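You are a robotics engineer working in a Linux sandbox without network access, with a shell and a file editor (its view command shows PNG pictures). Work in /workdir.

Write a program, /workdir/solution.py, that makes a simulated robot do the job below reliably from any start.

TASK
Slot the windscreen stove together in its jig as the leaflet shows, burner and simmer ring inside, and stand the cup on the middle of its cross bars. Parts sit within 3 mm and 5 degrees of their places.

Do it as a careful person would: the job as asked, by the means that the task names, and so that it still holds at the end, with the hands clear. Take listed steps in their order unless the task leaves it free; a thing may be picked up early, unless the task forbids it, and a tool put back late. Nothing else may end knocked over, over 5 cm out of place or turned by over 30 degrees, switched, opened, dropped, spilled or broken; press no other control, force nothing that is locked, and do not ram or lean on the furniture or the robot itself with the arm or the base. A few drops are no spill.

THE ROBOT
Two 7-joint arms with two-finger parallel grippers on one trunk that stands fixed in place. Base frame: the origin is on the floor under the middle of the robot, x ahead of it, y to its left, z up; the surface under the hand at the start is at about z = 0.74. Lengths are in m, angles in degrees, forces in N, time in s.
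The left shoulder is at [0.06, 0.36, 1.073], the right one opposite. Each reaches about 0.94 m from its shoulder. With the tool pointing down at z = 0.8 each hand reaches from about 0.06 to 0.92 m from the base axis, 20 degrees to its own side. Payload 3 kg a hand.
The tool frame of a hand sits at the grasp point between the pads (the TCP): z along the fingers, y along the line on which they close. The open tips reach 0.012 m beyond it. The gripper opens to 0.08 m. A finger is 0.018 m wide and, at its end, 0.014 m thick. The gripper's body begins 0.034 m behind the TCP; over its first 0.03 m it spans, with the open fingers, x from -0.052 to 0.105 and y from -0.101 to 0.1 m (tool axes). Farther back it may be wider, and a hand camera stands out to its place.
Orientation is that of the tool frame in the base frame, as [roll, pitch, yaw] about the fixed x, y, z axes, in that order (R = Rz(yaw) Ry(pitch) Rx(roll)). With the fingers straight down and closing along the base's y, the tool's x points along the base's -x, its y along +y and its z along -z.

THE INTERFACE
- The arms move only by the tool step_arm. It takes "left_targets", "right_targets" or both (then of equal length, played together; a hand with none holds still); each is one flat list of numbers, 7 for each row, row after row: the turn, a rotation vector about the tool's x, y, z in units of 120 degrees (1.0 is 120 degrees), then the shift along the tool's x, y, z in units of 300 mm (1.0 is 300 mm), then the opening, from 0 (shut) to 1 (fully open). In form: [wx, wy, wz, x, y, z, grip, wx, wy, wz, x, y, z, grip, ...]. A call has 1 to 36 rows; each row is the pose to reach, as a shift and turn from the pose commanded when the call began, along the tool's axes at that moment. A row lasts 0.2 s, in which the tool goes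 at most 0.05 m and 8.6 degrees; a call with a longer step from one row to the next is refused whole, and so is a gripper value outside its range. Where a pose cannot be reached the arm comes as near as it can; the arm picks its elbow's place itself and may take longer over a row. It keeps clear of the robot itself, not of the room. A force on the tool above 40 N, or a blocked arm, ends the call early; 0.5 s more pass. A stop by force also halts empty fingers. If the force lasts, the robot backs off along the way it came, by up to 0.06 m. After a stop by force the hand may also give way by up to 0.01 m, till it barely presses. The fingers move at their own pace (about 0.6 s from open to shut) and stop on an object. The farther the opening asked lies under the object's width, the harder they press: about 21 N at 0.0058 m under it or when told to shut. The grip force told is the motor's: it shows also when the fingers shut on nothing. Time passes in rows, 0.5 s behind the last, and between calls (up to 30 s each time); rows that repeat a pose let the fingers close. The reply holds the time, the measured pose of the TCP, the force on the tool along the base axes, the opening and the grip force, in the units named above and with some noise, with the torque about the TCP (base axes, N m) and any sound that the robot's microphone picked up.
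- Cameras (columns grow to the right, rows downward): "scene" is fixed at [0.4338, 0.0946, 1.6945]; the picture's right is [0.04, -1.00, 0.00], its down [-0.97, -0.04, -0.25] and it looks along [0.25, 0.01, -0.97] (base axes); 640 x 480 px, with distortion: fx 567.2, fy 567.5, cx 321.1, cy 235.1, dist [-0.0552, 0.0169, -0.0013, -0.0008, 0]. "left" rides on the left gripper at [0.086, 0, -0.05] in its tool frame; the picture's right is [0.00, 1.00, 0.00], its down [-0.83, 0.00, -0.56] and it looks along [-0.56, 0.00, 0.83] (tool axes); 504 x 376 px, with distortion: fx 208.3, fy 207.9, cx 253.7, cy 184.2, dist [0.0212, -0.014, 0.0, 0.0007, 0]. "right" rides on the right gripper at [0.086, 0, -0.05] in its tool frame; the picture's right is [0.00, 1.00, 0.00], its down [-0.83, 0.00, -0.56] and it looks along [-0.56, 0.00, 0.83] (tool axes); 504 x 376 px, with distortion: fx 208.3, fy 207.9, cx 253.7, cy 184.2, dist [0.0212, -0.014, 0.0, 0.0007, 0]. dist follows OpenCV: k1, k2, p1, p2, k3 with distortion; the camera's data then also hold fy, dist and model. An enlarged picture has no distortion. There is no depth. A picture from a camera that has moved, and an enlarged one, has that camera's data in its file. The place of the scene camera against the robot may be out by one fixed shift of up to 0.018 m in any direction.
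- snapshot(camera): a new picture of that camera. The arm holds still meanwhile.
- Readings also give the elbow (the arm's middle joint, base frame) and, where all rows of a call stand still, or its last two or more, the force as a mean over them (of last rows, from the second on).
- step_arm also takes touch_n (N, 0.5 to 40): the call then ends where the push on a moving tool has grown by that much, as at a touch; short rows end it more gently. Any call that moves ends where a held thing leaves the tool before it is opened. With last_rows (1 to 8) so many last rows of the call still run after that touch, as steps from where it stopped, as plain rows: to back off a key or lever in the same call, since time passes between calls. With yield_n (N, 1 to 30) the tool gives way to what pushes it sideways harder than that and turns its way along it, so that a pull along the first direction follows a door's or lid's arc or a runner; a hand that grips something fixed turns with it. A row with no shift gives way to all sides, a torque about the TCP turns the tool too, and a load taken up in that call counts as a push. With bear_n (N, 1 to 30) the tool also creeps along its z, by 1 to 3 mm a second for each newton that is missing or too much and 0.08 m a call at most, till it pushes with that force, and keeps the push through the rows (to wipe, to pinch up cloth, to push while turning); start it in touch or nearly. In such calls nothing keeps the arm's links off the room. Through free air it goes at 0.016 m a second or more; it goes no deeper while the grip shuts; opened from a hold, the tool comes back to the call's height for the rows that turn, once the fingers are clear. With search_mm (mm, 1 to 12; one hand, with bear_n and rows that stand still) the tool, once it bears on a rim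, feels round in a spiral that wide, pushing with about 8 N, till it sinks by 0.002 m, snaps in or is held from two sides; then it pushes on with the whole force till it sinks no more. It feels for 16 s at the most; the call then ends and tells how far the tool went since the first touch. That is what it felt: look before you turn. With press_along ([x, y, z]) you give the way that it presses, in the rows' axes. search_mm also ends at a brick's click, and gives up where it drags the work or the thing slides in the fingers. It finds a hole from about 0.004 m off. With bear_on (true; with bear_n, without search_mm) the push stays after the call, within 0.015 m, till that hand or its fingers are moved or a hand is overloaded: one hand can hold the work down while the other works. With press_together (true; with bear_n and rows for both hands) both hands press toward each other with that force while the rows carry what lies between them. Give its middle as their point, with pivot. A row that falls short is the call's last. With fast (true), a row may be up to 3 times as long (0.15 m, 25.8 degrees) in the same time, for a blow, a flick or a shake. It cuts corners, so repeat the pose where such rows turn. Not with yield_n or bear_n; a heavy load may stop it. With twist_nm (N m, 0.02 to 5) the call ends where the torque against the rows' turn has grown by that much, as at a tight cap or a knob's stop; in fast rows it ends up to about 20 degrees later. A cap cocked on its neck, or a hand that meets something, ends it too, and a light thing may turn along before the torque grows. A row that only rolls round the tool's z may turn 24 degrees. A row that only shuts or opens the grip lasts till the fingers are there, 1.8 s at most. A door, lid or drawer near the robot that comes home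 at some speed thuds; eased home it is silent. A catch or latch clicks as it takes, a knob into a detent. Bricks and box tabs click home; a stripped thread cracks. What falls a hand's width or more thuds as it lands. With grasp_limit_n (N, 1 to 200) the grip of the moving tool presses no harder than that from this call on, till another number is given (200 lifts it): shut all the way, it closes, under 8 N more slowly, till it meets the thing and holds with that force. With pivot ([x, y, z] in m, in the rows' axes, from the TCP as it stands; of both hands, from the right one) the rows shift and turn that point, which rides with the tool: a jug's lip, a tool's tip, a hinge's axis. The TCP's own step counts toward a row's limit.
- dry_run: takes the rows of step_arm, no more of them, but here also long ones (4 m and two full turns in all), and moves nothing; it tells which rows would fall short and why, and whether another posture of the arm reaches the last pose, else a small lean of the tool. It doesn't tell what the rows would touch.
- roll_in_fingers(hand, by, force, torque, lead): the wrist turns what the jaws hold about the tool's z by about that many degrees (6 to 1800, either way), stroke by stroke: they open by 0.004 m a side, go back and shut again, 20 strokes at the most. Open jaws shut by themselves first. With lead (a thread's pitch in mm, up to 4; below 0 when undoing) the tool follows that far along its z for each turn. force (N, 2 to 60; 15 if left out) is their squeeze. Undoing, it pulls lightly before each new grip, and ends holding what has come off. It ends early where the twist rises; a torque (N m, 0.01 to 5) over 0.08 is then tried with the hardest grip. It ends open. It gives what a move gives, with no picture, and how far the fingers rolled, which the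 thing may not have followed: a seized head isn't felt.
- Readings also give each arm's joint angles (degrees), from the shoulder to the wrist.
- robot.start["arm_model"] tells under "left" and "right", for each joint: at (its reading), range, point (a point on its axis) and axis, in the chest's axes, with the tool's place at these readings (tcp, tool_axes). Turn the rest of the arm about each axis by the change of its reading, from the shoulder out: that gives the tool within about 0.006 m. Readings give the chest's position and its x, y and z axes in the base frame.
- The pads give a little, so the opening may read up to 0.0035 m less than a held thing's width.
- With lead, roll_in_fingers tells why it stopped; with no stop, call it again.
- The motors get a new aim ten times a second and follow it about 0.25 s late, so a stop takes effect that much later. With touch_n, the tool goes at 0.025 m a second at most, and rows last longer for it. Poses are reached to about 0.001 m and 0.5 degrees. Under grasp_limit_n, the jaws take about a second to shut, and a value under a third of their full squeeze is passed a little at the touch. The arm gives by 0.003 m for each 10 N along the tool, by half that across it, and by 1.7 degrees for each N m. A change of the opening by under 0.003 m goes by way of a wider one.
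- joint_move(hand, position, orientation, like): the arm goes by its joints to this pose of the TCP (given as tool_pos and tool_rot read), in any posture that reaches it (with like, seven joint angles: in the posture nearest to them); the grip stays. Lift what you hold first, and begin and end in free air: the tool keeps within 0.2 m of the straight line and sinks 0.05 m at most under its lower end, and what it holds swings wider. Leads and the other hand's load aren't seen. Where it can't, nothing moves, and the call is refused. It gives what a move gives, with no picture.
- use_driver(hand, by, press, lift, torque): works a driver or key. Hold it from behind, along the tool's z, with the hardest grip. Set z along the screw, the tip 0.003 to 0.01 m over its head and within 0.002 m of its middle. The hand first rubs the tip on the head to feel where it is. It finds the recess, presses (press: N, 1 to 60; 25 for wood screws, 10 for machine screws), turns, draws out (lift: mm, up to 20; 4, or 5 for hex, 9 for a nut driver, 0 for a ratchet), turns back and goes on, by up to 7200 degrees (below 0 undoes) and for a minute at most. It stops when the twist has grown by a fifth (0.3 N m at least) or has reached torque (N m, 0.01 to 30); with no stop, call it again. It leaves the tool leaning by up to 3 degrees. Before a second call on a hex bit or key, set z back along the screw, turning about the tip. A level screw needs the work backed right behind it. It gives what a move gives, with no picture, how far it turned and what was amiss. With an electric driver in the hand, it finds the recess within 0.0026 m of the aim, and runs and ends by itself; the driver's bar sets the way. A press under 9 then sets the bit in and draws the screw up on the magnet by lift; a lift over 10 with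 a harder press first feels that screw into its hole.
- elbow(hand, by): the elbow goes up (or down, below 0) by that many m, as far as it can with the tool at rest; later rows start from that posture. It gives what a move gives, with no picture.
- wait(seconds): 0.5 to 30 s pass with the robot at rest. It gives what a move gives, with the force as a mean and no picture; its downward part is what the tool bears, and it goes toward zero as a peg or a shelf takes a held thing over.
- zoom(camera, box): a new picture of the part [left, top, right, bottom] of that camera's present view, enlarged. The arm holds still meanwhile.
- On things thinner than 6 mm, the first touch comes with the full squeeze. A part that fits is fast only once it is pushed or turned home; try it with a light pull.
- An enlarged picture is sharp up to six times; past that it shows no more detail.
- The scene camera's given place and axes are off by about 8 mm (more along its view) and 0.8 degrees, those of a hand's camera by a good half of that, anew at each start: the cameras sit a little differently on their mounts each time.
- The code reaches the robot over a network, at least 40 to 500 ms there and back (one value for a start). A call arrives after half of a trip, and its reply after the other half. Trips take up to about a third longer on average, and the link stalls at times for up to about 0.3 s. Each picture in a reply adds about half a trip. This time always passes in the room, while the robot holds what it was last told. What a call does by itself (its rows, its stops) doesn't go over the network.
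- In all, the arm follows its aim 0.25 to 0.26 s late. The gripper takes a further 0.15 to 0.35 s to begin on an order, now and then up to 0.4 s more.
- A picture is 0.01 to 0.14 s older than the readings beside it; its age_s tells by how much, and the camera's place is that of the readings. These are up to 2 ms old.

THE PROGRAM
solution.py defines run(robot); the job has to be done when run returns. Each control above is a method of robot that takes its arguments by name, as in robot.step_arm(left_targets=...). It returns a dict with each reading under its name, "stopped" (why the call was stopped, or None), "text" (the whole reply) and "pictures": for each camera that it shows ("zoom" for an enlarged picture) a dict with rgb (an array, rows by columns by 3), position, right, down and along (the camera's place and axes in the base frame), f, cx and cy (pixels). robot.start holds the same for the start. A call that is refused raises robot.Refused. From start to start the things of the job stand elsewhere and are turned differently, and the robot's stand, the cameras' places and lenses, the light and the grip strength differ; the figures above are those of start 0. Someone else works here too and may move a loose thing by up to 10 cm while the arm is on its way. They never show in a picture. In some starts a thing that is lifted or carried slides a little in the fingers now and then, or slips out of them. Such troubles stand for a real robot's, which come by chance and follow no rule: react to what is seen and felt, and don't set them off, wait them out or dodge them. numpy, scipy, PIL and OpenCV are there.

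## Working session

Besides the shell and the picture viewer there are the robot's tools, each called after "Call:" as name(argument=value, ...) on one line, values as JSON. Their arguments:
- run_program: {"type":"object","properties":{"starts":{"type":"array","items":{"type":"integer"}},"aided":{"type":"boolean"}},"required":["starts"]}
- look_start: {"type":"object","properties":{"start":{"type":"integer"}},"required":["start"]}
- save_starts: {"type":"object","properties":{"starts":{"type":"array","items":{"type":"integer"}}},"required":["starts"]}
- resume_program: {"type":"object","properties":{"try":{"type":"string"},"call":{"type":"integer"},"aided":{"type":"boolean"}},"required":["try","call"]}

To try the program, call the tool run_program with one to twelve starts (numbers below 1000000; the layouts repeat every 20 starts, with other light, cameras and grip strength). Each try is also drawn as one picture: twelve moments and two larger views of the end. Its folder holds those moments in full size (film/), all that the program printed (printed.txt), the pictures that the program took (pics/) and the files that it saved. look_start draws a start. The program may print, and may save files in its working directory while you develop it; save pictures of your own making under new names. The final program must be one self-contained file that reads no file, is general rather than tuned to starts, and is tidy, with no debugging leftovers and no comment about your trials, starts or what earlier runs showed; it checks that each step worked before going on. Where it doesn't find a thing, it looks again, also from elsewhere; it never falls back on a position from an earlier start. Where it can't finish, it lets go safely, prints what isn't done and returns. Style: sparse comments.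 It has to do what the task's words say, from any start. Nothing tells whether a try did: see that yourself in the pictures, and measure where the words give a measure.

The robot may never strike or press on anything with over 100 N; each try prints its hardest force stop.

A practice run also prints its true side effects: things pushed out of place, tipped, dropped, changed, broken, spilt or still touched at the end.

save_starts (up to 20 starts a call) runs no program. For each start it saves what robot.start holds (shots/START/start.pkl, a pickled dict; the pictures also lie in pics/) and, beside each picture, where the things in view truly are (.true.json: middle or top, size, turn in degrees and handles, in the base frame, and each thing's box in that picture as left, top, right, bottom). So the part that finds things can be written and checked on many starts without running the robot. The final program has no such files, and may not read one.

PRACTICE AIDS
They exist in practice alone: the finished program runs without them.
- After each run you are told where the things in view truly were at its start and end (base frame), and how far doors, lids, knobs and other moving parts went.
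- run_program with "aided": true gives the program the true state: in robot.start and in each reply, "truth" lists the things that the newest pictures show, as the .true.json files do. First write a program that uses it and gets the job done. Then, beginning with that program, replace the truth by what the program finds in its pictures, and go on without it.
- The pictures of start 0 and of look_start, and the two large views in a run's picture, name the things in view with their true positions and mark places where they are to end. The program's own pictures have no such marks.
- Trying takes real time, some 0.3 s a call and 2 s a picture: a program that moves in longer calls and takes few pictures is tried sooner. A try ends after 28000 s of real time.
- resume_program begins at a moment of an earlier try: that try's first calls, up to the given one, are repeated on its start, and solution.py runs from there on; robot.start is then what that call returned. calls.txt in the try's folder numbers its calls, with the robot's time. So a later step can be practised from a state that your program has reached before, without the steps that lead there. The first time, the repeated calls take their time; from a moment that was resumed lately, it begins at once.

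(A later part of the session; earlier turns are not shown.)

```bash
cd /workdir && ls && wc -l src/*.py shim.py mock.py && cat build.sh && cat src/a_geo.py src/b_models.py
```

```text
build.sh
core.py
dev.py
exp1.py
fm.sh
geo.py
good_v1.py
lib0.py
mock.py
mont.py
pics
refit.py
runs
shim.py
shots
solution.py
src
start0
t1.py
t10.py
t11.py
t12.py
t13.py
t14.py
t15.py
t16.py
t2.py
t3.py
t4.py
t5.py
t6.py
t7.py
t8.py
t9.py
tmp
vis.py
   89 src/a_geo.py
  228 src/b_models.py
  229 src/c_vision.py
  185 src/d_arms.py
   69 src/e_plan.py
  194 src/f_scene.py
  174 src/g_job.py
   96 shim.py
   74 mock.py
 1338 total
#!/bin/bash
cd /workdir
cat src/[a-z]_*.py > core.py
if [ "$1" = dev ]; then cat core.py shim.py > solution.py; else cp core.py solution.py; fi
"""Builds the windscreen stove in the leaflet's order and stands the cup on it.

Both hand cameras are first calibrated on the jig. Each part is then found by fitting its edges,
grasped clear of its neighbours, measured again in the fingers just above its place,
lowered by touch, and checked once it is let go.
"""
import collections
import heapq
import itertools

import cv2
import numpy as np
from scipy.optimize import least_squares
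from scipy.spatial.transform import Rotation as Rot

MM = 0.001
X, Y, Z = np.eye(3)
MM_DEG = np.array([MM] * 3 + [np.pi / 180] * 3)


class Trouble(Exception):
    """A step did not work."""


# ---------------------------------------------------------------- geometry

def unit(v):
    return v / np.maximum(np.linalg.norm(v, axis=-1, keepdims=True), 1e-12)


def frame(R=None, p=(0, 0, 0)):
    T = np.eye(4)
    if R is not None:
        T[:3, :3] = R
    T[:3, 3] = p
    return T


def turn(axis, degrees):
    return frame(Rot.from_rotvec(np.asarray(axis, float) * degrees, degrees=True).as_matrix())


def shift(x=0.0, y=0.0, z=0.0):
    return frame(p=(x, y, z))


def twist(v):
    return frame(Rot.from_rotvec(v[3:]).as_matrix(), v[:3])


def untwist(T):
    return np.r_[T[:3, 3], Rot.from_matrix(T[:3, :3]).as_rotvec()]


def inv(T):
    return frame(T[:3, :3].T, -T[:3, :3].T @ T[:3, 3])


def apply(T, P):
    return np.asarray(P) @ T[:3, :3].T + T[:3, 3]


def swing(a, b):
    """The smallest turn that takes direction a to b."""
    axis = np.cross(a, b)
    if np.linalg.norm(axis) < 1e-9:
        return np.eye(4) if a @ b > 0 else turn(X, 180)
    return turn(unit(axis), between(a, b))


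def between(a, b):
    return np.degrees(np.arctan2(np.linalg.norm(np.cross(a, b)), np.dot(a, b)))


def apart(A, B):
    """Distance and angle between two poses."""
    d = untwist(inv(A) @ B)
    return np.linalg.norm(d[:3]), np.degrees(np.linalg.norm(d[3:]))


def bearing(v):
    return np.degrees(np.arctan2(v[1], v[0]))


def circle(n):
    a = np.linspace(0, 2 * np.pi, n, endpoint=False)
    return np.c_[np.cos(a), np.sin(a), 0 * a]


# ---------------------------------------------------------------- solids (sizes given in mm)

class Box:
    """A plain block in the frame `at` that only hides things or is in the way."""

    def __init__(self, x0, x1, y0, y1, z0, z1, at=np.eye(4)):
        self.at = at
        self.lo = np.array([min(x0, x1), min(y0, y1), min(z0, z1)]) * MM
        self.hi = np.array([max(x0, x1), max(y0, y1), max(z0, z1)]) * MM

    def inside(self, P):
        return np.ones(P.shape[:-1], bool)

    def distance(self, P):
        d = np.abs(apply(inv(self.at), P) - (self.lo + self.hi) / 2) - (self.hi - self.lo) / 2
        return np.linalg.norm(np.maximum(d, 0), axis=-1) + np.minimum(d.max(-1), 0)

    def skin(self, step):
        """Points all over the faces."""
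        lines = [np.linspace(a, b, 2 + int((b - a) / step)) for a, b in zip(self.lo, self.hi)]
        P = np.stack(np.meshgrid(*lines), -1).reshape(-1, 3)
        return apply(self.at, P[np.any((P == self.lo) | (P == self.hi), 1)])


class Prism(Box):
    """An outline with holes, drawn out along the z of the frame `at`."""

    def __init__(self, outline, z0, z1, at=np.eye(4), holes=(), step=2.0, weight=1.0):
        loops = [np.array(loop, float) * MM for loop in (outline, *holes)]
        z0, z1 = z0 * MM, z1 * MM
        self.at, self.weight = at, weight
        self.lo, self.hi = np.r_[loops[0].min(0), z0], np.r_[loops[0].max(0), z1]
        self.cell = max(0.1 * MM, (self.hi - self.lo)[:2].max() / 1200)
        self.mask = np.zeros(np.ceil((self.hi - self.lo)[1::-1] / self.cell).astype(int) + 1, np.uint8)
        rows = []

        def edge(a, b, n1, n2):
            n = max(1, round(np.linalg.norm(b - a) / (step * MM)))
            rows.extend((a + (b - a) * (i + 0.5) / n, unit(b - a), n1, n2) for i in range(n))

        for k, loop in enumerate(loops):
            corners = np.round((loop - self.lo[:2]) / self.cell * 16).astype(np.int32)
            cv2.fillPoly(self.mask, [corners], int(k == 0), shift=4)
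            ahead = np.roll(loop, -1, 0)
            sense = np.sign(np.sum(loop[:, 0] * ahead[:, 1] - loop[:, 1] * ahead[:, 0])) * (-1 if k else 1)
            d = unit(ahead - loop)
            out = np.c_[d[:, 1], -d[:, 0], np.zeros(len(d))] * sense
            for i, (a, b) in enumerate(zip(loop, ahead)):
                edge(np.r_[a, z0], np.r_[b, z0], out[i], -Z)
                edge(np.r_[a, z1], np.r_[b, z1], out[i], Z)
                if out[i] @ out[i - 1] < 0.85:
                    edge(np.r_[a, z0], np.r_[a, z1], out[i], out[i - 1])
        rows = np.array(rows)
        self.points = apply(at, rows[:, 0])
        self.tangents, self.n1, self.n2 = (rows[:, i] @ at[:3, :3].T for i in (1, 2, 3))

    def edges(self, eye):
        """Points, tangents, outward directions and weights of the edges that face the eye."""
        ray = unit(eye - self.points)
        f1, f2 = np.sum(ray * self.n1, 1), np.sum(ray * self.n2, 1)
        ok = np.maximum(f1, f2) > 0
        w = np.where(np.minimum(f1, f2) < 0.02, 1.0, 0.4) * self.weight
        return self.points[ok], self.tangents[ok], unit(self.n1 + self.n2)[ok], w[ok]

    def inside(self, P):
        ij = np.round((P[..., :2] - self.lo[:2]) / self.cell).astype(int)
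        ij = np.clip(ij, 0, np.array(self.mask.shape[::-1]) - 1)
        return self.mask[ij[..., 1], ij[..., 0]] > 0


class Tube:
    """A round solid about z. `rims` gives the weights of its circles: outer and inner, foot and top."""

    def __init__(self, r0, r1, z0, z1, rims=(1, 1, 1, 1)):
        self.at, self.r0, self.r1 = np.eye(4), r0 * MM, r1 * MM
        self.lo, self.hi = np.array([-r1, -r1, z0]) * MM, np.array([r1, r1, z1]) * MM
        self.rims = list(zip(itertools.product(((self.r1, 1), (self.r0, -1)), ((z0 * MM, -Z), (z1 * MM, Z))), rims))
        self.points = np.concatenate([circle(48) * self.r1 + Z * z * MM
                                      for z in np.linspace(z0, z1, 2 + int((z1 - z0) / 8))])

    def edges(self, eye):
        out, rows = circle(72), []
        for ((r, sense), (z, end)), weight in self.rims:
            P = out * r + Z * z
            ray = unit(eye - P)
            ok = np.maximum(np.sum(ray * out, 1) * sense, ray @ end) > 0
            rows.append((P[ok], np.cross(Z, out)[ok], unit(out * sense + end)[ok], np.full(ok.sum(), weight * (r > 0))))
        far = np.hypot(*eye[:2])
        z = np.arange(self.lo[2] + MM, self.hi[2], 2 * MM)
        for side in (-1, 1) if far > self.r1 * 1.05 else ():
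            a = np.arctan2(eye[1], eye[0]) + side * np.arccos(self.r1 / far)
            n = np.tile([np.cos(a), np.sin(a), 0], (len(z), 1))
            rows.append((n * self.r1 + z[:, None] * Z, 0 * n + Z, n, np.ones(len(z))))
        return tuple(np.concatenate(column) for column in zip(*rows))

    def inside(self, P):
        r = np.hypot(P[..., 0], P[..., 1])
        return (r >= self.r0) & (r <= self.r1)

    def distance(self, P):
        out = np.hypot(P[..., 0], P[..., 1]) - self.r1
        up = np.maximum(self.lo[2] - P[..., 2], P[..., 2] - self.hi[2])
        return np.hypot(np.maximum(out, 0), np.maximum(up, 0)) + np.minimum(np.maximum(out, up), 0)


def block(x0, x1, y0, y1, z0, z1, **options):
    return Prism([(x0, y0), (x1, y0), (x1, y1), (x0, y1)], z0, z1, **options)


def unhidden(P, eye, things):
    """Which of the points the eye sees past the (solids, pose) pairs."""
    free = np.ones(len(P), bool)
    for solids, T in things:
        for solid in solids:
            back = inv(T @ solid.at)
            a = apply(back, P)
            d = apply(back, eye) - a
            d[np.abs(d) < 1e-9] = 1e-9
            t0, t1 = (solid.lo - a) / d, (solid.hi - a) / d
            near, far = np.maximum(np.minimum(t0, t1).max(1), 0), np.minimum(np.maximum(t0, t1).min(1), 1)
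            hit = free & (near < far)
            if hit.any():
                t = near[hit, None] + (far - near)[hit, None] * np.linspace(0.01, 0.99, 20)
                free[hit] = ~solid.inside(a[hit, None] + d[hit, None] * t[..., None]).any(1)
    return free


# ---------------------------------------------------------------- the kit
# The board's frame is at the middle of its top, x away from the robot.

BOARD_Z, BOARD_THICK = 0.752, 12 * MM
FLOOR_TOP, SPAN = 2.7, 46.0
RACK_X, RACKS = 60, ((120, 12), (170, 12), (220, 12), (-120, 12), (-170, 8), (-220, 8))

BOARD = Box(-140, 140, -260, 260, -12, 0)
TABLE = Box(-900, 900, -1500, 1500, -100, -12)
LEAFLET = Box(0, 340, -280, 280, -80, 0, at=shift(172 * MM, 0, -BOARD_THICK) @ turn(Y, -55))
BACK_ROW = [Box(135, 400, 300, 1200, -12, 85), Box(190, 400, -350, -900, -12, 60)]
RACK_BLOCKS = [block(RACK_X - 28, RACK_X + 28, y + s * 1.3, y + s * 8, 0, h, step=4)
               for y, h in RACKS for s in (-1, 1)]
JIG = [solid for s in (-1, 1) for solid in (block(-70.3, 70.3, s * 61.35, s * 70.3, 0, 3.85, weight=0.6),
                                            block(s * 61.35, s * 70.3, -60.2, 60.2, 0, 3.85, weight=0.6))]
RAIL = np.array([(1.2, FLOOR_TOP), (4.15, FLOOR_TOP), (4.15, 16.85), (2.63, 16.85), (1.2, 14.3)])
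FLOOR = [block(-59.8, 59.8, -59.8, 59.8, 0, FLOOR_TOP), Tube(25.7, 27.7, FLOOR_TOP, 5.9, rims=(0, 0.5, 0, 0.7))] + [
    Prism(RAIL * [side, 1] + [y, 0], -30, 30, at=frame(np.array([Y, Z, X]).T))
    for y in (-SPAN, SPAN) for side in (-1, 1)]


def sheet(height, lower, upper, holes_at=None):
    """A 114 mm plate along x with chamfered slots (x, depth) from below and from above."""
    def side(slots):
        points = [(-57, 1.5), (-55.5, 0)]
        for x, depth in slots:
            points += [(x - 4.1, 0), (x - 1.6, 2.5), (x - 1.6, depth), (x + 1.6, depth), (x + 1.6, 2.5), (x + 4.1, 0)]
        return np.array(points + [(55.5, 0), (57, 1.5)])

    outline = np.r_[side(lower), (side(upper) * [1, -1] + [0, height])[::-1]]
    holes = [circle(12)[:, :2] * 3.5 + [x, holes_at] for x in range(-30, 31, 12) if holes_at]
    return [Prism(outline, -1, 1, at=turn(X, 90), holes=holes)]


class Part:
    """A piece of the kit. Its frame is at the middle of its foot, z up when built in."""

    def __init__(self, name, solids, height, goal):
        self.name, self.solids, self.height = name, list(solids), height * MM
        self.goal = goal
        self.points = np.concatenate([solid.points for solid in solids])
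        self.middle = Z * self.height / 2
        self.pose, self.placed, self.rests_on = None, False, []

    @property
    def centre(self):
        return apply(self.pose, self.middle)


class Plate(Part):
    width, reach, feet = 2 * MM, 66 * MM, np.outer((-SPAN, SPAN), X) * MM

    def __init__(self, name, solids, height, goal, rack, sinks, depth, colour=None):
        super().__init__(name, solids, height, goal)
        self.rack = shift(RACK_X * MM, RACKS[rack][0] * MM)
        self.sinks, self.depth, self.colour = sinks * MM, depth * MM, colour
        self.crossed = colour == 'red'


class Round(Part):
    feet = np.zeros((1, 3))

    def __init__(self, name, solids, height, goal, radius, sinks, depth, colour, paint):
        super().__init__(name, solids, height, goal)
        self.width, self.reach = 2 * radius * MM, np.hypot(radius, height / 2) * MM
        self.sinks, self.depth, self.colour = sinks * MM, depth * MM, colour
        self.paint = np.concatenate([(circle(36) * r + Z * z) * MM for r, z, _ in paint])
        self.paint_normals = np.concatenate([circle(36) * (up == 0) + Z * up for _, _, up in paint])


def make_kit():
    """The parts in the leaflet's order, with their places on the floor plate."""
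    def place(x, y, z, yaw=0):
        return shift(x * MM, y * MM, (FLOOR_TOP + z) * MM) @ turn(Z, yaw)

    slots, notches = [(-SPAN, 32.3), (SPAN, 32.3)], [(-SPAN, 6), (SPAN, 6)]
    side_wall = sheet(64, [], [slots[0], (0, 6), slots[1]], holes_at=24)
    end_wall = sheet(64, slots, [(0, 6)], holes_at=13)
    burner = [Tube(0, 24, 0, 26, rims=(0.6, 0, 0, 0)), Tube(0, 24.3, 26, 27, rims=(0.3, 0.3, 0, 0)),
              Tube(0, 23.6, 27, 29.6, rims=(0, 0.7, 0, 0)), Tube(0, 15, 29.6, 30, rims=(0, 2, 0, 0))]
    ring = [Tube(25, 27, 0, 11, rims=(1, 0.7, 0.5, 0)), Tube(10.1, 26.3, 10, 12, rims=(0, 0.3, 0.4, 2))]
    cup = [Tube(27.2, 29, 0.4, 61.6, rims=(0.7, 0.6, 0, 1)), Tube(0, 27.2, 0, 2, rims=(0, 0, 0, 0)),
           Tube(29, 29.6, 42, 54.2, rims=(1, 1, 0, 0))]
    ring_paint = ([(r, 12.3, 1) for r in (13, 18, 22, 25)] + [(27.3, z, 0) for z in (3, 8)]
                  + [(r, 9.7, -1) for r in (13, 18, 22)])
    kit = [
        Round('burner', burner, 30, place(0, 0, 0), 24, 3.5, 22, 'blue', [(24.4, z, 0) for z in range(3, 25, 4)]),
        Round('simmer ring', ring, 12, place(0, 0, 20), 27, 10, 9.5, 'brass', ring_paint),
        Plate('first side wall', side_wall, 64, place(0, -SPAN, 0), 0, 14.5, 28),
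        Plate('second side wall', side_wall, 64, place(0, SPAN, 0), 1, 14.5, 28),
        Plate('first end wall', end_wall, 64, place(SPAN, 0, 0, 90), 2, 64, 28),
        Plate('second end wall', end_wall, 64, place(-SPAN, 0, 0, 90), 3, 64, 28),
        Plate('brass cross bar', sheet(24, notches, [(0, 12)]), 24, place(0, 0, 52, 90), 4, 12, 13.5, 'brass'),
        Plate('red cross bar', sheet(24, [notches[0], (0, 12), notches[1]], []), 24, place(0, 0, 52), 5, 24, 13.5, 'red'),
        Round('cup', cup, 62, place(0, 0, 76), 29.6, 0, 32, 'orange', [(30, z, 0) for z in (44, 48, 52)]),
    ]
    for k, below in ((1, [0]), (4, [2, 3]), (5, [2, 3]), (6, [2, 3]), (7, [4, 5]), (8, [6, 7])):
        kit[k].rests_on = [kit[i] for i in below]
    return kit
```

```bash
cd /workdir && cat src/c_vision.py src/d_arms.py
```

```text
# ---------------------------------------------------------------- vision

# Hue from and to, saturation from and to, least value.
COLOURS = {'blue': (205, 255, 0.45, 1, 0.05), 'brass': (34, 56, 0.58, 1, 0.08), 'orange': (13, 31, 0.62, 1, 0.12),
           'red': (340, 372, 0.5, 1, 0.08), 'wood': (22, 46, 0.2, 0.58, 0.12)}


class View:
    """A picture whose camera, with axes right, down and along, stands at T."""

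    def __init__(self, picture, T=None):
        axes = np.array([picture['right'], picture['down'], picture['along']]).T
        self.T = frame(Rot.from_matrix(axes).as_matrix(), picture['position']) if T is None else T
        self.rgb, self.dist = picture['rgb'], picture.get('dist')
        self.f = np.array([picture['f'], picture.get('fy', picture['f'])])
        self.c = np.array([picture['cx'], picture['cy']])
        self.size, self.hands = np.array(self.rgb.shape[1::-1]), []
        self.image = cv2.GaussianBlur(np.sqrt(self.rgb.astype(np.float32) + 4), (0, 0), 0.7)
        self.hsv = cv2.cvtColor(np.maximum(self.image ** 2 - 4, 0) / 255, cv2.COLOR_RGB2HSV)

    @property
    def eye(self):
        return self.T[:3, 3]

    def bend(self, xy):
        if self.dist is None:
            return xy
        k1, k2, p1, p2, k3 = self.dist
        x, y = xy[..., 0], xy[..., 1]
        r2 = np.minimum(x * x + y * y, 3)
        g = 1 + r2 * (k1 + r2 * (k2 + r2 * k3))
        return np.stack([x * g + 2 * p1 * x * y + p2 * (r2 + 2 * x * x),
                         y * g + 2 * p2 * x * y + p1 * (r2 + 2 * y * y)], -1)

    def project(self, P):
        C = apply(inv(self.T), P)
        return self.bend(C[..., :2] / np.maximum(C[..., 2:], 1e-4)) * self.f + self.c

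    def on_plane(self, uv, z):
        """Where the ray through a pixel meets the level z."""
        xy = seen = (np.asarray(uv, float) - self.c) / self.f
        for _ in range(4):
            xy = xy + seen - self.bend(xy)
        ray = self.T[:3, :3] @ np.r_[xy, 1]
        return self.eye + ray * (z - self.eye[2]) / min(ray[2], -1e-3)

    def within(self, uv, margin=3):
        return np.all((uv > margin) & (uv < self.size - 1 - margin), -1)

    def sees(self, P, things=()):
        ok = self.within(self.project(P)) & ((P - self.eye) @ self.T[:3, 2] > 0.02)
        ok[ok] = unhidden(P[ok], self.eye, [*things, *self.hands])
        return ok

    def mask(self, colour):
        h0, h1, s0, s1, v0 = COLOURS[colour]
        h, s, v = np.moveaxis(self.hsv, 2, 0)
        return (((h - h0) % 360 <= h1 - h0) & (s >= s0) & (s <= s1) & (v >= v0)).astype(np.uint8)

    def blobs(self, colour):
        """Middle, area in pixels and outline box of each patch of a colour."""
        mask = self.mask(colour)
        if self.dist is None:
            mask = cv2.morphologyEx(mask, cv2.MORPH_OPEN, np.ones((5, 5), np.uint8))
        _, _, stats, middles = cv2.connectedComponentsWithStats(mask)
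        return [(m, s[4], s[:4]) for m, s in zip(middles[1:], stats[1:]) if s[4] >= 8]

    def profiles(self, uv, normal, reach):
        """Edge strength across each point, every half pixel from -reach to reach."""
        across = uv[:, None] + normal[:, None] * np.arange(-reach - 1, reach + 1.1, 0.5)[:, None]
        side = normal[:, None, ::-1] * [1, -1]
        a, b, c = (sample(self.image, across + side * k) for k in (-2, 0, 2))
        mean = (a + b + c) / 3
        strength = np.linalg.norm(mean[:, 4:] - mean[:, :-4], axis=2)
        return np.maximum(strength - 0.4 * np.linalg.norm(a - c, axis=2)[:, 2:-2], 0)


def sample(image, uv):
    uv = np.clip(uv, -10, 2000).astype(np.float32)
    return cv2.remap(image, uv[..., 0], uv[..., 1], cv2.INTER_LINEAR, borderMode=cv2.BORDER_REPLICATE)


class Fit:
    """The pose that best lays a model's edges on those in the views.

    It is sought near `start`, by shifts and turns in the frame `about` of spread `sigma`
    (mm and degrees). `others` are (solids, pose) pairs that may hide the model.
    `score` is the share of the visible edges that were found.
    """
    FULL, FAINT = 0.9, 0.2

    def __init__(self, views, solids, start, sigma, about=None, others=()):
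        self.views, self.solids, self.others = views, solids, list(others)
        self.about = start if about is None else about
        self.rest = inv(self.about) @ start
        self.sigma = np.array(sigma) * MM_DEG
        self.x, self.information, self.score = np.zeros(6), np.eye(6), 0.0
        for width in (1.0, 0.25):
            if not self.choose_points():
                return
            self.anneal(width)
        if self.choose_points():
            for reach in (3, 2, 1.5, 1.5):
                self.refine(reach)

    @property
    def T(self):
        return self.pose(self.x)

    @property
    def covariance(self):
        return np.linalg.inv(self.information) * np.outer(self.sigma, self.sigma)

    def pose(self, x):
        return self.about @ twist(x * self.sigma) @ self.rest

    def choose_points(self):
        T, self.points = self.T, []
        for view in self.views:
            eye = apply(inv(T), view.eye)
            P, D, N, W = (np.concatenate(column) for column in zip(*(s.edges(eye) for s in self.solids)))
            ok = W > 0
            ok[ok] = view.sees(apply(T, (P + N * 0.2 * MM)[ok]), [(self.solids, T)] + self.others)
            # Edges seen end-on crowd their points into a few pixels.
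            W = W * np.minimum(1, 1.5 * np.linalg.norm(np.cross(D, unit(P - eye)), axis=1))
            if ok.any():
                self.points.append((view, P[ok], D[ok], W[ok]))
        self.count = sum(len(p[1]) for p in self.points)
        return self.count >= 20

    def linearise(self):
        T = self.T
        moved = [self.pose(self.x + e * 1e-3) for e in np.eye(6)]
        for view, P, D, W in self.points:
            uv = view.project(apply(T, P))
            normal = unit(view.project(apply(T, P + D * 1e-4)) - uv)[:, ::-1] * [1, -1]
            J = np.stack([np.sum((view.project(apply(M, P)) - uv) * normal, 1) * 1e3 for M in moved], 1)
            yield view, uv, normal, J, W * view.within(uv)

    def anneal(self, width):
        """A population search over the whole spread, on edge profiles that get ever sharper."""
        terms = list(self.linearise())
        J, W = (np.concatenate([term[i] for term in terms]) for i in (3, 4))
        typical = np.sqrt(np.mean(np.sum(J * J, 1))) * width
        reach = int(np.clip(3.5 * typical, 6, 110))
        G = np.concatenate([view.profiles(uv, normal, reach) for view, uv, normal, _, _ in terms])
        G = np.minimum(G / self.FULL, 1)
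        G -= 0.7 * cv2.blur(G, (41, 1))
        rng = np.random.default_rng(0)
        some = rng.permutation(len(J))[:500]
        J, G = J[some].astype(np.float32), (G[some] * W[some, None]).astype(np.float32)
        rows, metric = np.arange(len(J)) * G.shape[1], J.T @ J / len(J)
        pool = np.r_[np.zeros((1, 6)), rng.normal(size=(2500, 6)) * width * rng.choice([0.3, 1, 1.4], (2500, 1))]
        for blur in np.geomspace(max(typical / 5, 1.0), 0.5, 9):
            soft = cv2.GaussianBlur(G, (0, 0), 2 * blur, sigmaY=0.01)
            soft[:, [0, -1]] = 0
            index = np.clip((pool.astype(np.float32) @ J.T + reach) * 2 + 0.5, 0, G.shape[1] - 1).astype(np.int32)
            value = soft.ravel()[index + rows].sum(1) * np.exp(-0.006 * np.sum((pool + self.x) ** 2, 1))
            best = pool[np.argsort(-value)[:40]]
            step = np.linalg.cholesky(np.linalg.inv(metric / (0.7 * blur) ** 2 + np.eye(6) / (0.5 * width) ** 2))
            jumps = rng.normal(size=(1200, 6)) @ step.T * rng.choice([0.4, 1, 2], (1200, 1))
            pool = np.r_[best, np.zeros((1, 6)), np.repeat(best, 30, 0) + jumps]
        self.x = self.x + best[0]

    def refine(self, reach):
        H, g, found, total = np.eye(6), -self.x, 0.0, 1e-9
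        offsets = np.arange(-4, 4.1, 0.5)
        for view, uv, normal, J, W in self.linearise():
            G = view.profiles(uv, normal, 4)
            peaks = G[:, 1:-1] * (G[:, 1:-1] >= G[:, :-2]) * (G[:, 1:-1] > G[:, 2:])
            i = 1 + np.argmax(np.minimum(peaks, self.FULL) * np.exp(-(offsets[1:-1] / reach) ** 2), 1)
            k = np.arange(len(i))
            a, b, c, strength = G[k, i - 1], G[k, i], G[k, i + 1], peaks[k, i - 1]
            d = offsets[i] + 0.5 * np.clip(0.5 * (a - c) / np.minimum(a - 2 * b + c, -1e-6), -0.5, 0.5)
            w = 0.4 * W * np.minimum(strength / self.FULL, 1) * (strength > self.FAINT) / (1 + (3 * d / reach) ** 2)
            H, g = H + J.T @ (J * w[:, None]), g + J.T @ (w * d)
            found += np.sum(W * (np.abs(d) < 1.3) * (strength > self.FAINT))
            total += W.sum()
        self.x = self.x + np.linalg.solve(H, g)
        self.information, self.score = H, found / total


def match_board(views):
    """The board's rough pose from its wood and the grey floor plate in it, and how well it matches."""
    cell = 4 * MM
    xs, ys = np.arange(0.1, 1.2, cell), np.arange(-0.8, 0.8, cell)
    grid = np.stack(np.meshgrid(xs, ys, [BOARD_Z], indexing='ij'), -1)[:, :, 0]
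    wood, count = np.zeros(grid.shape[:2]), np.zeros(grid.shape[:2])
    for view in views:
        uv = view.project(grid)
        seen = view.within(uv)
        wood += seen * (2 * sample(view.mask('wood').astype(np.float32), uv) - 0.7)
        count += seen
    wood = (wood / np.maximum(count, 1)).astype(np.float32)
    span = np.arange(-85, 86) * cell
    best = (-np.inf, None)
    for yaw in sorted(range(-45, 46, 3), key=abs):
        x, y = np.moveaxis(np.stack(np.meshgrid(span, span, indexing='ij'), -1) @ turn(Z, yaw)[:2, :2], 2, 0)
        on = (abs(x) < 0.14) & (abs(y) < 0.26)
        around = (abs(x) < 0.17) & (abs(y) < 0.29) & ~on
        plate = np.maximum(abs(x), abs(y)) < 0.06
        template = on * ~((x > 0) & (abs(y) > 0.1)) - 1.5 * around - 4.0 * plate
        score = cv2.filter2D(wood, -1, template.astype(np.float32), borderType=cv2.BORDER_CONSTANT)
        i, j = np.unravel_index(score.argmax(), score.shape)
        if score[i, j] > best[0]:
            best = (score[i, j], shift(xs[i], ys[j], BOARD_Z) @ turn(Z, yaw))
    return best[1], best[0] / 9000


def painted(part, T, view, others=()):
    """Pixels at which a round part at T shows its colour, and the area that each stands for."""
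    P = apply(T, part.paint)
    facing = np.sum((part.paint_normals @ T[:3, :3].T) * unit(view.eye - P), 1)
    ok = facing > 0.1
    ok[ok] = view.sees(P[ok], [(part.solids, T), *others])
    return view.project(P[ok]), facing[ok] * np.hypot(*part.paint[ok, :2].T)


def paint_match(part, T, views, others=()):
    """The share of the colour expected of a round part at T that is there; None if none could show."""
    found = total = 0.0
    for view in views:
        uv, area = painted(part, T, view, others)
        if len(uv) > 8:
            found += sample(view.mask(part.colour).astype(np.float32), uv[None])[0] @ area
            total += area.sum()
    return found / total if total else None


# ---------------------------------------------------------------- arms

DOWN = frame(np.diag([-1.0, 1, -1]))
TIP, FULL_WIDTH = 12 * MM, 80 * MM
TRAVEL_Z = BOARD_Z + 0.175
HAND_BODY = [Box(-19, 19, -104, 104, -112, -34), Box(-52, -30, -18, 18, -82, -45), Box(73, 111, -16, 16, -84, -49),
             Box(19, 80, -8, 8, -99, -68), Box(-46, 46, -46, 46, -170, -110)]


def fingers(width):
    w = width / MM / 2
    return [box for s in (-1, 1) for box in (Box(-9, 9, s * w, s * (w + 14), -6, 12),
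                                             Box(-11, 11, s * (w + 4), s * (w + 26), -34, -6))]


def tool(p, heading, pitch=0.0):
    """The tool at p, its camera looking toward `heading`, its fingers leaning that way by `pitch`."""
    return shift(*p) @ turn(Z, heading) @ turn(Y, -pitch) @ DOWN


def viewpoint(point, heading, elevation, distance=0.25):
    """A tool pose at travel height or above from which the camera sees the point past the open fingers."""
    camera, sight = np.array([0.086, 0, -0.05]), turn(Y, -40)[:3, 2]
    T = tool(point, heading, 50 - elevation)
    lowest = (point[2] - TRAVEL_Z - T[2, :3] @ camera) / (T[2, :3] @ sight)
    return T @ shift(*-(camera + sight * max(distance, lowest)))


def lifted(T, z=TRAVEL_Z):
    return shift(z=z - T[2, 3]) @ T if T[2, 3] < z else T


class Link:
    """The robot with its latest readings."""

    def __init__(self, robot):
        self.robot, self.readings = robot, dict(robot.start)

    def call(self, name, **arguments):
        try:
            reply = getattr(self.robot, name)(**arguments)
        except self.robot.Refused as refusal:
            raise Trouble(f'{name} was refused: {refusal}')
        if name != 'dry_run':
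            self.readings.update(reply)
        return reply


class Arm:
    """One arm. `aim` is the best guess of the pose last commanded, from which rows count."""

    def __init__(self, link, side):
        self.link, self.side, self.sign = link, side, 1 if side == 'left' else -1
        start = link.robot.start
        chest = frame(np.array(start['chest axes']).T, start['chest position'])
        self.shoulder = apply(chest, start['arm_model'][side]['point'][1])
        self.aim, self.goal, self.opening = self.pose, self.pose, FULL_WIDTH
        self.lens = View(start['pictures'][side])
        self.mount = inv(self.pose) @ self.lens.T
        self.home = tool(self.shoulder * [1, 1, 0] + [0.3, 0.08 * self.sign, TRAVEL_Z + 0.13], -20 * self.sign)
        self.other = None

    def reading(self, name):
        return np.array(self.link.readings[f'{self.side}_{name}'])

    @property
    def pose(self):
        return frame(Rot.from_euler('xyz', self.reading('tool_rot'), degrees=True).as_matrix(), self.reading('tool_pos'))

    @property
    def width(self):
        return float(self.reading('width'))

    def coordinates(self, T):
        """Position, lean and heading, the last one unwrapped about the middle of the wrist's range."""
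        lean = swing(-Z, T[:3, 2])
        middle = bearing(T[:3, 3] - self.shoulder) - 45 * self.sign
        off = (bearing(-(inv(lean) @ T)[:3, 0]) - middle + 180) % 360 - 180
        return np.r_[T[:3, 3], untwist(lean)[3:5], middle + off], off

    def strain(self, T):
        """How awkward a pose is for this arm; infinite if it is out of reach."""
        z, out = T[:3, 2], unit((T[:3, 3] - self.shoulder) * [1, 1, 0])
        wrist = T[:3, 3] - 0.207 * z - 0.088 * unit(out - (out @ z) * z)
        stretch, off = np.linalg.norm(wrist - self.shoulder), abs(self.coordinates(T)[1])
        if not 0.22 < stretch < 0.715 or off > 150:
            return np.inf
        return (max(stretch - 0.62, 0.32 - stretch, 0) / 0.07) ** 2 + (off / 130) ** 4

    def path(self, targets, step, angle=8.0):
        poses, last = [], self.aim
        for target in targets:
            a, b = self.coordinates(last)[0], self.coordinates(target)[0]
            turned = abs(b[5] - a[5]) + np.degrees(np.linalg.norm((b - a)[3:5]))
            rows = max(np.linalg.norm((b - a)[:3]) / step, turned / angle)
            if rows > 0.05 or target is targets[-1]:
                for c in np.linspace(a, b, int(rows) + 2)[1:]:
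                    poses.append(twist(np.r_[c[:5], 0]) @ turn(Z, c[5]) @ DOWN)
                last = target
        return poses

    def rows(self, poses):
        scale = [np.radians(120)] * 3 + [0.3] * 3
        return {f'{self.side}_targets': [float(x) for T in poses for x in (
            *np.roll(untwist(inv(self.aim) @ T), 3) / scale, self.opening / FULL_WIDTH)]}

    def make_room(self, targets):
        """Sends the other arm home if it is in the way."""
        there = self.other.pose[:2, 3]
        P = np.array([T[:2, 3] for T in [self.aim] + self.path(targets, 0.05, 360)])
        gaps = np.linalg.norm(P - there, axis=1)
        if np.min((P[:, 1] - there[1]) * self.sign) < 0.1 or gaps.min() < min(0.24, gaps[0] - 0.01):
            self.other.go_home()

    def reaches(self, targets):
        self.make_room(targets)
        return 'short' not in self.link.call('dry_run', **self.rows(self.path(targets, 0.15, 40)[:36]))['text']

    def play(self, poses, **options):
        """Runs through the poses, a row each. Tells why it stopped early, if it did."""
        while poses:
            n = min(36, len(poses), *(i for i, T in enumerate(poses) if apart(self.aim, T)[1] > 165))
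            stopped = self.link.call('step_arm', **self.rows(poses[:n]), **options)['stopped']
            self.goal, poses = poses[n - 1], poses[n:]
            miss = untwist(inv(self.goal) @ self.pose)
            if stopped or np.any(np.abs(miss) > np.array([12] * 3 + [5] * 3) * MM_DEG):
                self.aim = self.goal = self.pose
                return stopped or 'it fell short'
            self.aim = self.goal @ twist(0.5 * miss)
        return None

    def move(self, *targets, step=0.045):
        stopped = self.play(self.path(targets, step) + [targets[-1]])
        if stopped:
            raise Trouble(f'the {self.side} arm stopped: {stopped}')

    def feel(self, target, step=5 * MM, force=6):
        """Moves slowly, and stops at a touch."""
        stopped = self.play(self.path([target], step), touch_n=force)
        if stopped:
            raise Trouble(f'the {self.side} hand met something: {stopped}')

    def settle(self, target, lever, within):
        """Aims again until the points of the tool in `lever` are that near where the target wants them."""
        for _ in range(4):
            if np.linalg.norm((apply(self.pose, lever) - apply(target, lever))[:, :2], axis=1).max() < within:
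                break
            self.move(target, step=0.01)

    def travel(self, target, step=0.048, alone=False):
        """Up to travel height, across and down."""
        if np.allclose(self.goal, target, atol=2e-3) and abs(self.width - self.opening) < 0.01:
            return
        stops = [lifted(self.aim), lifted(target), target]
        if not alone:
            self.make_room(stops)
        self.move(*stops, step=step)

    def go_home(self):
        self.travel(self.home, alone=True)

    def set_opening(self, opening):
        self.opening = float(np.clip(opening, 0, FULL_WIDTH))
        self.play([self.aim] * 2)

    def view(self, picture):
        view = View(picture, self.pose @ self.mount)
        view.arm, view.tool = self, self.pose
        view.hands = [(HAND_BODY[:1] + fingers(self.width), self.pose),
                      (HAND_BODY + fingers(self.other.width), self.other.pose)]
        return view

    def snapshot(self):
        return self.view(self.link.call('snapshot', camera=self.side)['pictures'][self.side])

    def look(self, point, radius):
        """An enlarged picture of what lies within the radius of a point."""
        q = apply(inv(self.pose @ self.mount), point)
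        depth, size = max(q[2], 0.02), self.lens.size
        half = size * np.clip(radius * np.linalg.norm(q) / depth ** 2 * self.lens.f[1] / size[1], 1 / 12, 0.49)
        middle = np.clip(q[:2] / depth * self.lens.f + self.lens.c, half, size - half)
        box = [int(round(x)) for x in (*(middle - half), *(middle + half))]
        return self.view(self.link.call('zoom', camera=self.side, box=box)['pictures']['zoom'])
```

```bash
cd /workdir && cat src/e_plan.py src/f_scene.py
```

```text
# ---------------------------------------------------------------- grasps

BODY_SKIN = np.concatenate([box.skin(7 * MM) for box in HAND_BODY])
OPEN_TO_TAKE, OPEN_TO_LEAVE = 16 * MM, 10 * MM
Grasp = collections.namedtuple('Grasp', 'arm take put cost')


def crowding(T, width, things):
    """How tight the room is for the hand at T; infinite if it would touch something."""
    P = np.concatenate([box.skin(4 * MM) for box in fingers(width)] + [BODY_SKIN])
    margin = np.interp(P[:, 2], [-0.034, -0.006], [3 * MM, 1 * MM])
    P, cost = apply(T, P), 0.0
    for solids, pose in things:
        Q, hand, slack = apply(inv(pose), P), apply(inv(pose), T[:3, 3]), np.inf
        for solid in solids:
            if solid.distance(hand) < 0.16:
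                slack = min(slack, np.min(solid.distance(Q) - margin))
        if slack < 0:
            return np.inf
        cost += np.exp(-slack / (4 * MM))
    return cost


def holds(part):
    """Ways to hold a part, each with a cost and the tool poses, in the part's frame, that are alike."""
    plate = isinstance(part, Plate)
    offsets = [(0, 0)] if not plate else [(x, abs(x) / 25 + (x == 0) * 9 * part.crossed) for x in (0, 16, -16, 28, -28)]
    pitches = (0, 8, -8, 15, -15, 22, -22, 30, -30) + (() if plate else (37, -37, 44, -44, 52, -52))
    for (x, cost), pitch, share in itertools.product(offsets, pitches, (1, 0.8, 0.62, 0.45)):
        T = tool((x * MM, 0, part.height - part.depth * share), 0, pitch) @ shift(z=-TIP)
        alike = [turn(Z, yaw) @ T for yaw in range(0, 360, 180 if plate else 15)]
        yield cost + (pitch / 22) ** 2 + 6 * (1 - share), alike


def plan(part, goal, arms, things, avoid=()):
    """Grasps that take the part from where it is to the goal, best first."""
    def cost_at(pose, T, width):
        around = things + [(part.solids, pose)]
        raised = frame(p=pose[:3, 2] * 0.03) @ pose @ T
        return max(crowding(pose @ T, width, around), crowding(raised, width, around))

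    def strains(arm, pose, alike):
        return [max(arm.strain(pose @ T), arm.strain(lifted(pose @ T))) for T in alike]

    queue, tie = [], itertools.count()
    for (cost, alike), arm in itertools.product(list(holds(part)), arms):
        heapq.heappush(queue, (cost, next(tie), arm, alike, None))
    while queue:
        cost, _, arm, alike, grasp = heapq.heappop(queue)
        if grasp:
            yield grasp
            continue
        best = []
        for pose, width in ((part.pose, part.width + OPEN_TO_TAKE), (goal, part.width + OPEN_TO_LEAVE)):
            choice = (np.inf, None)
            for strain, i in sorted(zip(strains(arm, pose, alike), itertools.count())):
                if strain >= choice[0] - 0.3:
                    break
                again = 2 * sum(pose is part.pose and apart(pose @ alike[i], T)[1] < 25 for T in avoid)
                total = strain + again + cost_at(pose, alike[i], width)
                choice = (total, alike[i]) if total < choice[0] else choice
            best.append(choice)
            if choice[1] is None:
                break
        else:
            grasp = Grasp(arm, best[0][1], best[1][1], cost + best[0][0] + best[1][0])
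            heapq.heappush(queue, (grasp.cost, next(tie), arm, alike, grasp))


# ---------------------------------------------------------------- finding things

class Bench:
    """What is known of the board and the parts, and the ways to find it out."""
    SEEN = 0.5

    def __init__(self, robot):
        self.link = Link(robot)
        self.arms = left, right = Arm(self.link, 'left'), Arm(self.link, 'right')
        left.other, right.other = right, left
        self.kit = make_kit()
        self.board = self.floor = None
        self.overviews = [View(picture) for picture in robot.start['pictures'].values()]

    def screens(self, *without):
        """What may hide a part."""
        parts = [(p.solids, p.pose) for p in self.kit if p.pose is not None and p not in without]
        return [(RACK_BLOCKS + JIG, self.board), (FLOOR, self.floor)] + parts

    def obstacles(self, *without):
        return [([BOARD, TABLE], self.board), ([LEAFLET] + BACK_ROW, self.board)] + self.screens(*without)

    def surveys(self):
        """Ever more wide pictures of the table, first from where the cameras are."""
        yield [arm.snapshot() for arm in self.arms]
        for x, y, heading in ((0.5, 0.2, 0), (0.35, 0.25, 0), (0.6, 0.4, -70), (0.45, 0.25, 60)):
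            views = []
            for arm in self.arms:
                arm.travel(tool((x, y * arm.sign, TRAVEL_Z + 0.12), heading * arm.sign, -10))
                views.append(arm.snapshot())
            yield views

    def find_board(self):
        first = [View(self.link.robot.start['pictures'][arm.side]) for arm in self.arms]
        for views in itertools.chain([first], self.surveys()):
            self.board, match = match_board(views)
            if match > 0.4 and self.calibrate():
                self.floor = self.board
                for part in self.kit:
                    part.pose = self.board @ part.rack if isinstance(part, Plate) else None
                return
        raise Trouble('the jig was not found')

    def calibrate(self):
        """Finds the board's pose and the mounts of both hand cameras from views all round the jig."""
        fits, spread = [], (9, 9, 4, 1, 1, 2.5)
        for arm in self.arms:
            for heading, elevation, distance in ((35, 40, 0.25), (-10, 58, 0.25), (-95, 44, 0.25), (-50, 32, 0.42)):
                centre = self.board[:3, 3]
                stand = viewpoint(centre, heading * arm.sign, elevation, distance)
                if np.isfinite(arm.strain(stand)):
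                    arm.travel(stand)
                    fit = Fit([arm.look(centre, 0.085)], FLOOR + JIG, self.board, spread)
                    if fit.score > self.SEEN and not any(f.score > self.SEEN for f in fits):
                        self.board, spread = shift(*fit.T[:2, 3], BOARD_Z) @ turn(Z, bearing(fit.T[:3, 0])), (5, 5, 4, 1, 1, 1)
                    fits.append(fit)
        views = [fit.views[0] for fit in fits]
        board, mounts = self.board, {arm: arm.mount for arm in self.arms}
        scale = np.array([[20, 20, 3, 0.03, 0.03, 5]] + [[3, 3, 3, 0.4, 0.4, 0.4]] * 2) * MM_DEG

        def poses(x):
            B, *M = (twist(v) for v in x.reshape(3, 6) * scale)
            return board @ B, {arm: mounts[arm] @ m for arm, m in zip(self.arms, M)}

        def residuals(x):
            B, M = poses(x)
            return np.concatenate([x] + [W @ untwist(seen @ inv(view.tool @ M[view.arm]) @ B) for view, seen, W in found])

        for last in (False, True):
            noise = np.diag((np.array([0.1, 0.1, 0.1, 0.05, 0.05, 0.05]) * MM_DEG) ** 2)
            found = [(fit.views[0], inv(fit.T) @ fit.views[0].T, np.linalg.inv(np.linalg.cholesky(fit.covariance + noise)))
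                     for fit in fits if fit.score > self.SEEN]
            if any(sum(view.arm is arm for view, _, _ in found) < 3 for arm in self.arms):
                return False
            self.board, fitted = poses(least_squares(residuals, np.zeros(18), loss='cauchy', f_scale=3).x)
            for view in views:
                view.T = view.tool @ fitted[view.arm]
            if not last:
                fits = [Fit([view], FLOOR + JIG, self.board, (2, 2, 2, 0.6, 0.6, 0.6)) for view in views]
        for arm in self.arms:
            arm.mount = fitted[arm]
        return True

    def rests(self, part, centre):
        """Poses in which a round part can stand at a spot: on the board, on the table, or on both."""
        p, r = apply(inv(self.board), centre) * [1, 1, 0], part.width / 2
        over = (np.abs(p) - BOARD.hi)[:2]
        out = np.r_[np.sign(p[:2]) * (unit(np.maximum(over, 0)) if over.min() > 0 else over == over.max()), 0]
        beyond = np.linalg.norm(over) if over.min() > 0 else over.max()
        tilt = 0.3
        for _ in range(3):
            tilt = np.arcsin(BOARD_THICK / (r + np.clip(beyond - part.height / 2 * np.sin(tilt), 0, r)))
        lean = turn(np.cross(Z, out), np.degrees(tilt))
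        rise = r * np.sin(tilt) + part.height / 2 * np.cos(tilt) - BOARD_THICK
        edge = r + part.height / 2 * np.sin(tilt)
        options = [(beyond, shift(*p)), (r - beyond, shift(*p[:2], -BOARD_THICK)),
                   (max(-beyond, beyond - edge), shift(*p[:2], rise) @ lean @ shift(*-part.middle))]
        return [self.board @ T for off, T in sorted(options, key=lambda o: o[0]) if off < 8 * MM]

    def sightings(self, part, view):
        """Poses at which patches of its colour suggest a round part, each with a cost."""
        level, found = BOARD_Z + part.paint[:, 2].mean(), []
        for middle, area, _ in sorted(view.blobs(part.colour), key=lambda blob: -blob[1])[:25]:
            centre = spot = view.on_plane(middle, level)
            x, y, _ = apply(inv(self.board), spot)
            if not -0.5 < x < 0.28 or abs(y) > 0.6:
                continue
            for _ in range(3):
                T = self.rests(part, centre)[0]
                uv, weights = painted(part, T, view)
                if len(uv) < 5:
                    break
                centre = centre + spot - view.on_plane(np.average(uv, 0, weights), level)
            else:
                depth = (centre - view.eye) @ view.T[:3, 2]
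                expected = weights.sum() * 7e-4 * view.f.prod() * np.linalg.norm(centre - view.eye) / depth ** 3
                ratio = np.log(area / expected)
                if -2.2 < ratio < 1:
                    found.append((abs(ratio) + 2 * (x > 0.18), self.rests(part, centre)[0]))
        return found

    def guesses(self, part):
        """Poses at which to look for a part: where it was, then wherever its colour shows."""
        last, tried = part.pose, []
        if last is not None:
            yield last
        if isinstance(part, Plate):
            return
        for views in itertools.chain([self.overviews] * (last is None), self.surveys()):
            found = [s for view in views for s in self.sightings(part, view)]
            found.sort(key=lambda s: s[0] + (0 if last is None else apart(last, s[1])[0] / 0.15))
            fresh = 0
            for _, T in found:
                if fresh < 2 and all(apart(T, old)[0] > 0.03 for old in tried):
                    fresh += 1
                    tried.append(T)
                    yield T

    def stands(self, part, T):
        """An arm and two of its poses that show a part at T well from different sides."""
        centre, screens = apply(T, part.middle), self.screens(part)
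        P = apply(T, part.points[::len(part.points) // 60] * 0.9 + part.middle * 0.1)
        best = (np.inf, None, None)
        for arm in self.arms:
            options = []
            for heading, elevation in itertools.product(range(-100, 101, 20), (46, 34, 58)):
                stand = viewpoint(centre, heading, elevation)
                cost = 0.5 * arm.strain(stand) + abs(elevation - 46) / 40 + abs(heading) / 200
                cost += 8 * np.linalg.norm(centre - arm.shoulder)
                if np.isfinite(cost):
                    eye = (stand @ arm.mount)[:3, 3]
                    cost += 5 * (1 - unhidden(P, eye, screens).mean())
                    cost += isinstance(part, Plate) * 2 * (1 - abs(unit(eye - centre) @ T[:3, 1]))
                    options.append((cost, heading, stand))
            for a, b in itertools.combinations(options, 2):
                cost = a[0] + b[0] + abs(b[1] - a[1] - 80) / 30
                if cost < best[0]:
                    best = (cost, arm, sorted((a[2], b[2]), key=lambda S: apart(S, arm.aim)[1]))
        return best[1:]

    def study(self, part, T):
        """The part's pose if a close look from two sides shows it near T."""
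        arm, stands = self.stands(part, T)
        views, starts = [], [T]
        for stand in stands or ():
            arm.travel(stand)
            views.append(arm.look(apply(starts[-1], part.middle), part.reach + 0.02))
            if isinstance(part, Round):
                near = [(cost + apart(T, S)[0] / 0.03, S) for cost, S in self.sightings(part, views[-1])]
                starts += [min(near, key=lambda s: s[0])[1]] if near else []
        if not views:
            return None
        others = self.screens(part)
        if isinstance(part, Plate):
            fit = Fit(views, part.solids, T, (3, 0.7, 0.7, 2, 0.5, 0.7), others=others)
            # A plate leans in its rack; held at that lean it would wedge there.
            upright = T @ shift(x=(inv(T) @ fit.T)[0, 3])
            return upright if fit.score > self.SEEN else None
        centre = np.mean([apply(S, part.middle) for S in starts[1:] or starts], 0)
        fits = [Fit(views, part.solids, S, (5, 5, 3, 6, 6, 0), S @ shift(*part.middle), others)
                for S in [T] * (T is part.pose) + self.rests(part, centre)]
        fit = max(fits, key=lambda f: f.score)
        paint = paint_match(part, fit.T, views, others)
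        return fit.T if fit.score > self.SEEN and (paint is None or paint > 0.2) else None

    def find(self, part):
        for T in self.guesses(part):
            pose = self.study(part, T)
            if pose is not None:
                part.pose = pose
                return
        raise Trouble(f'the {part.name} was not found')
```

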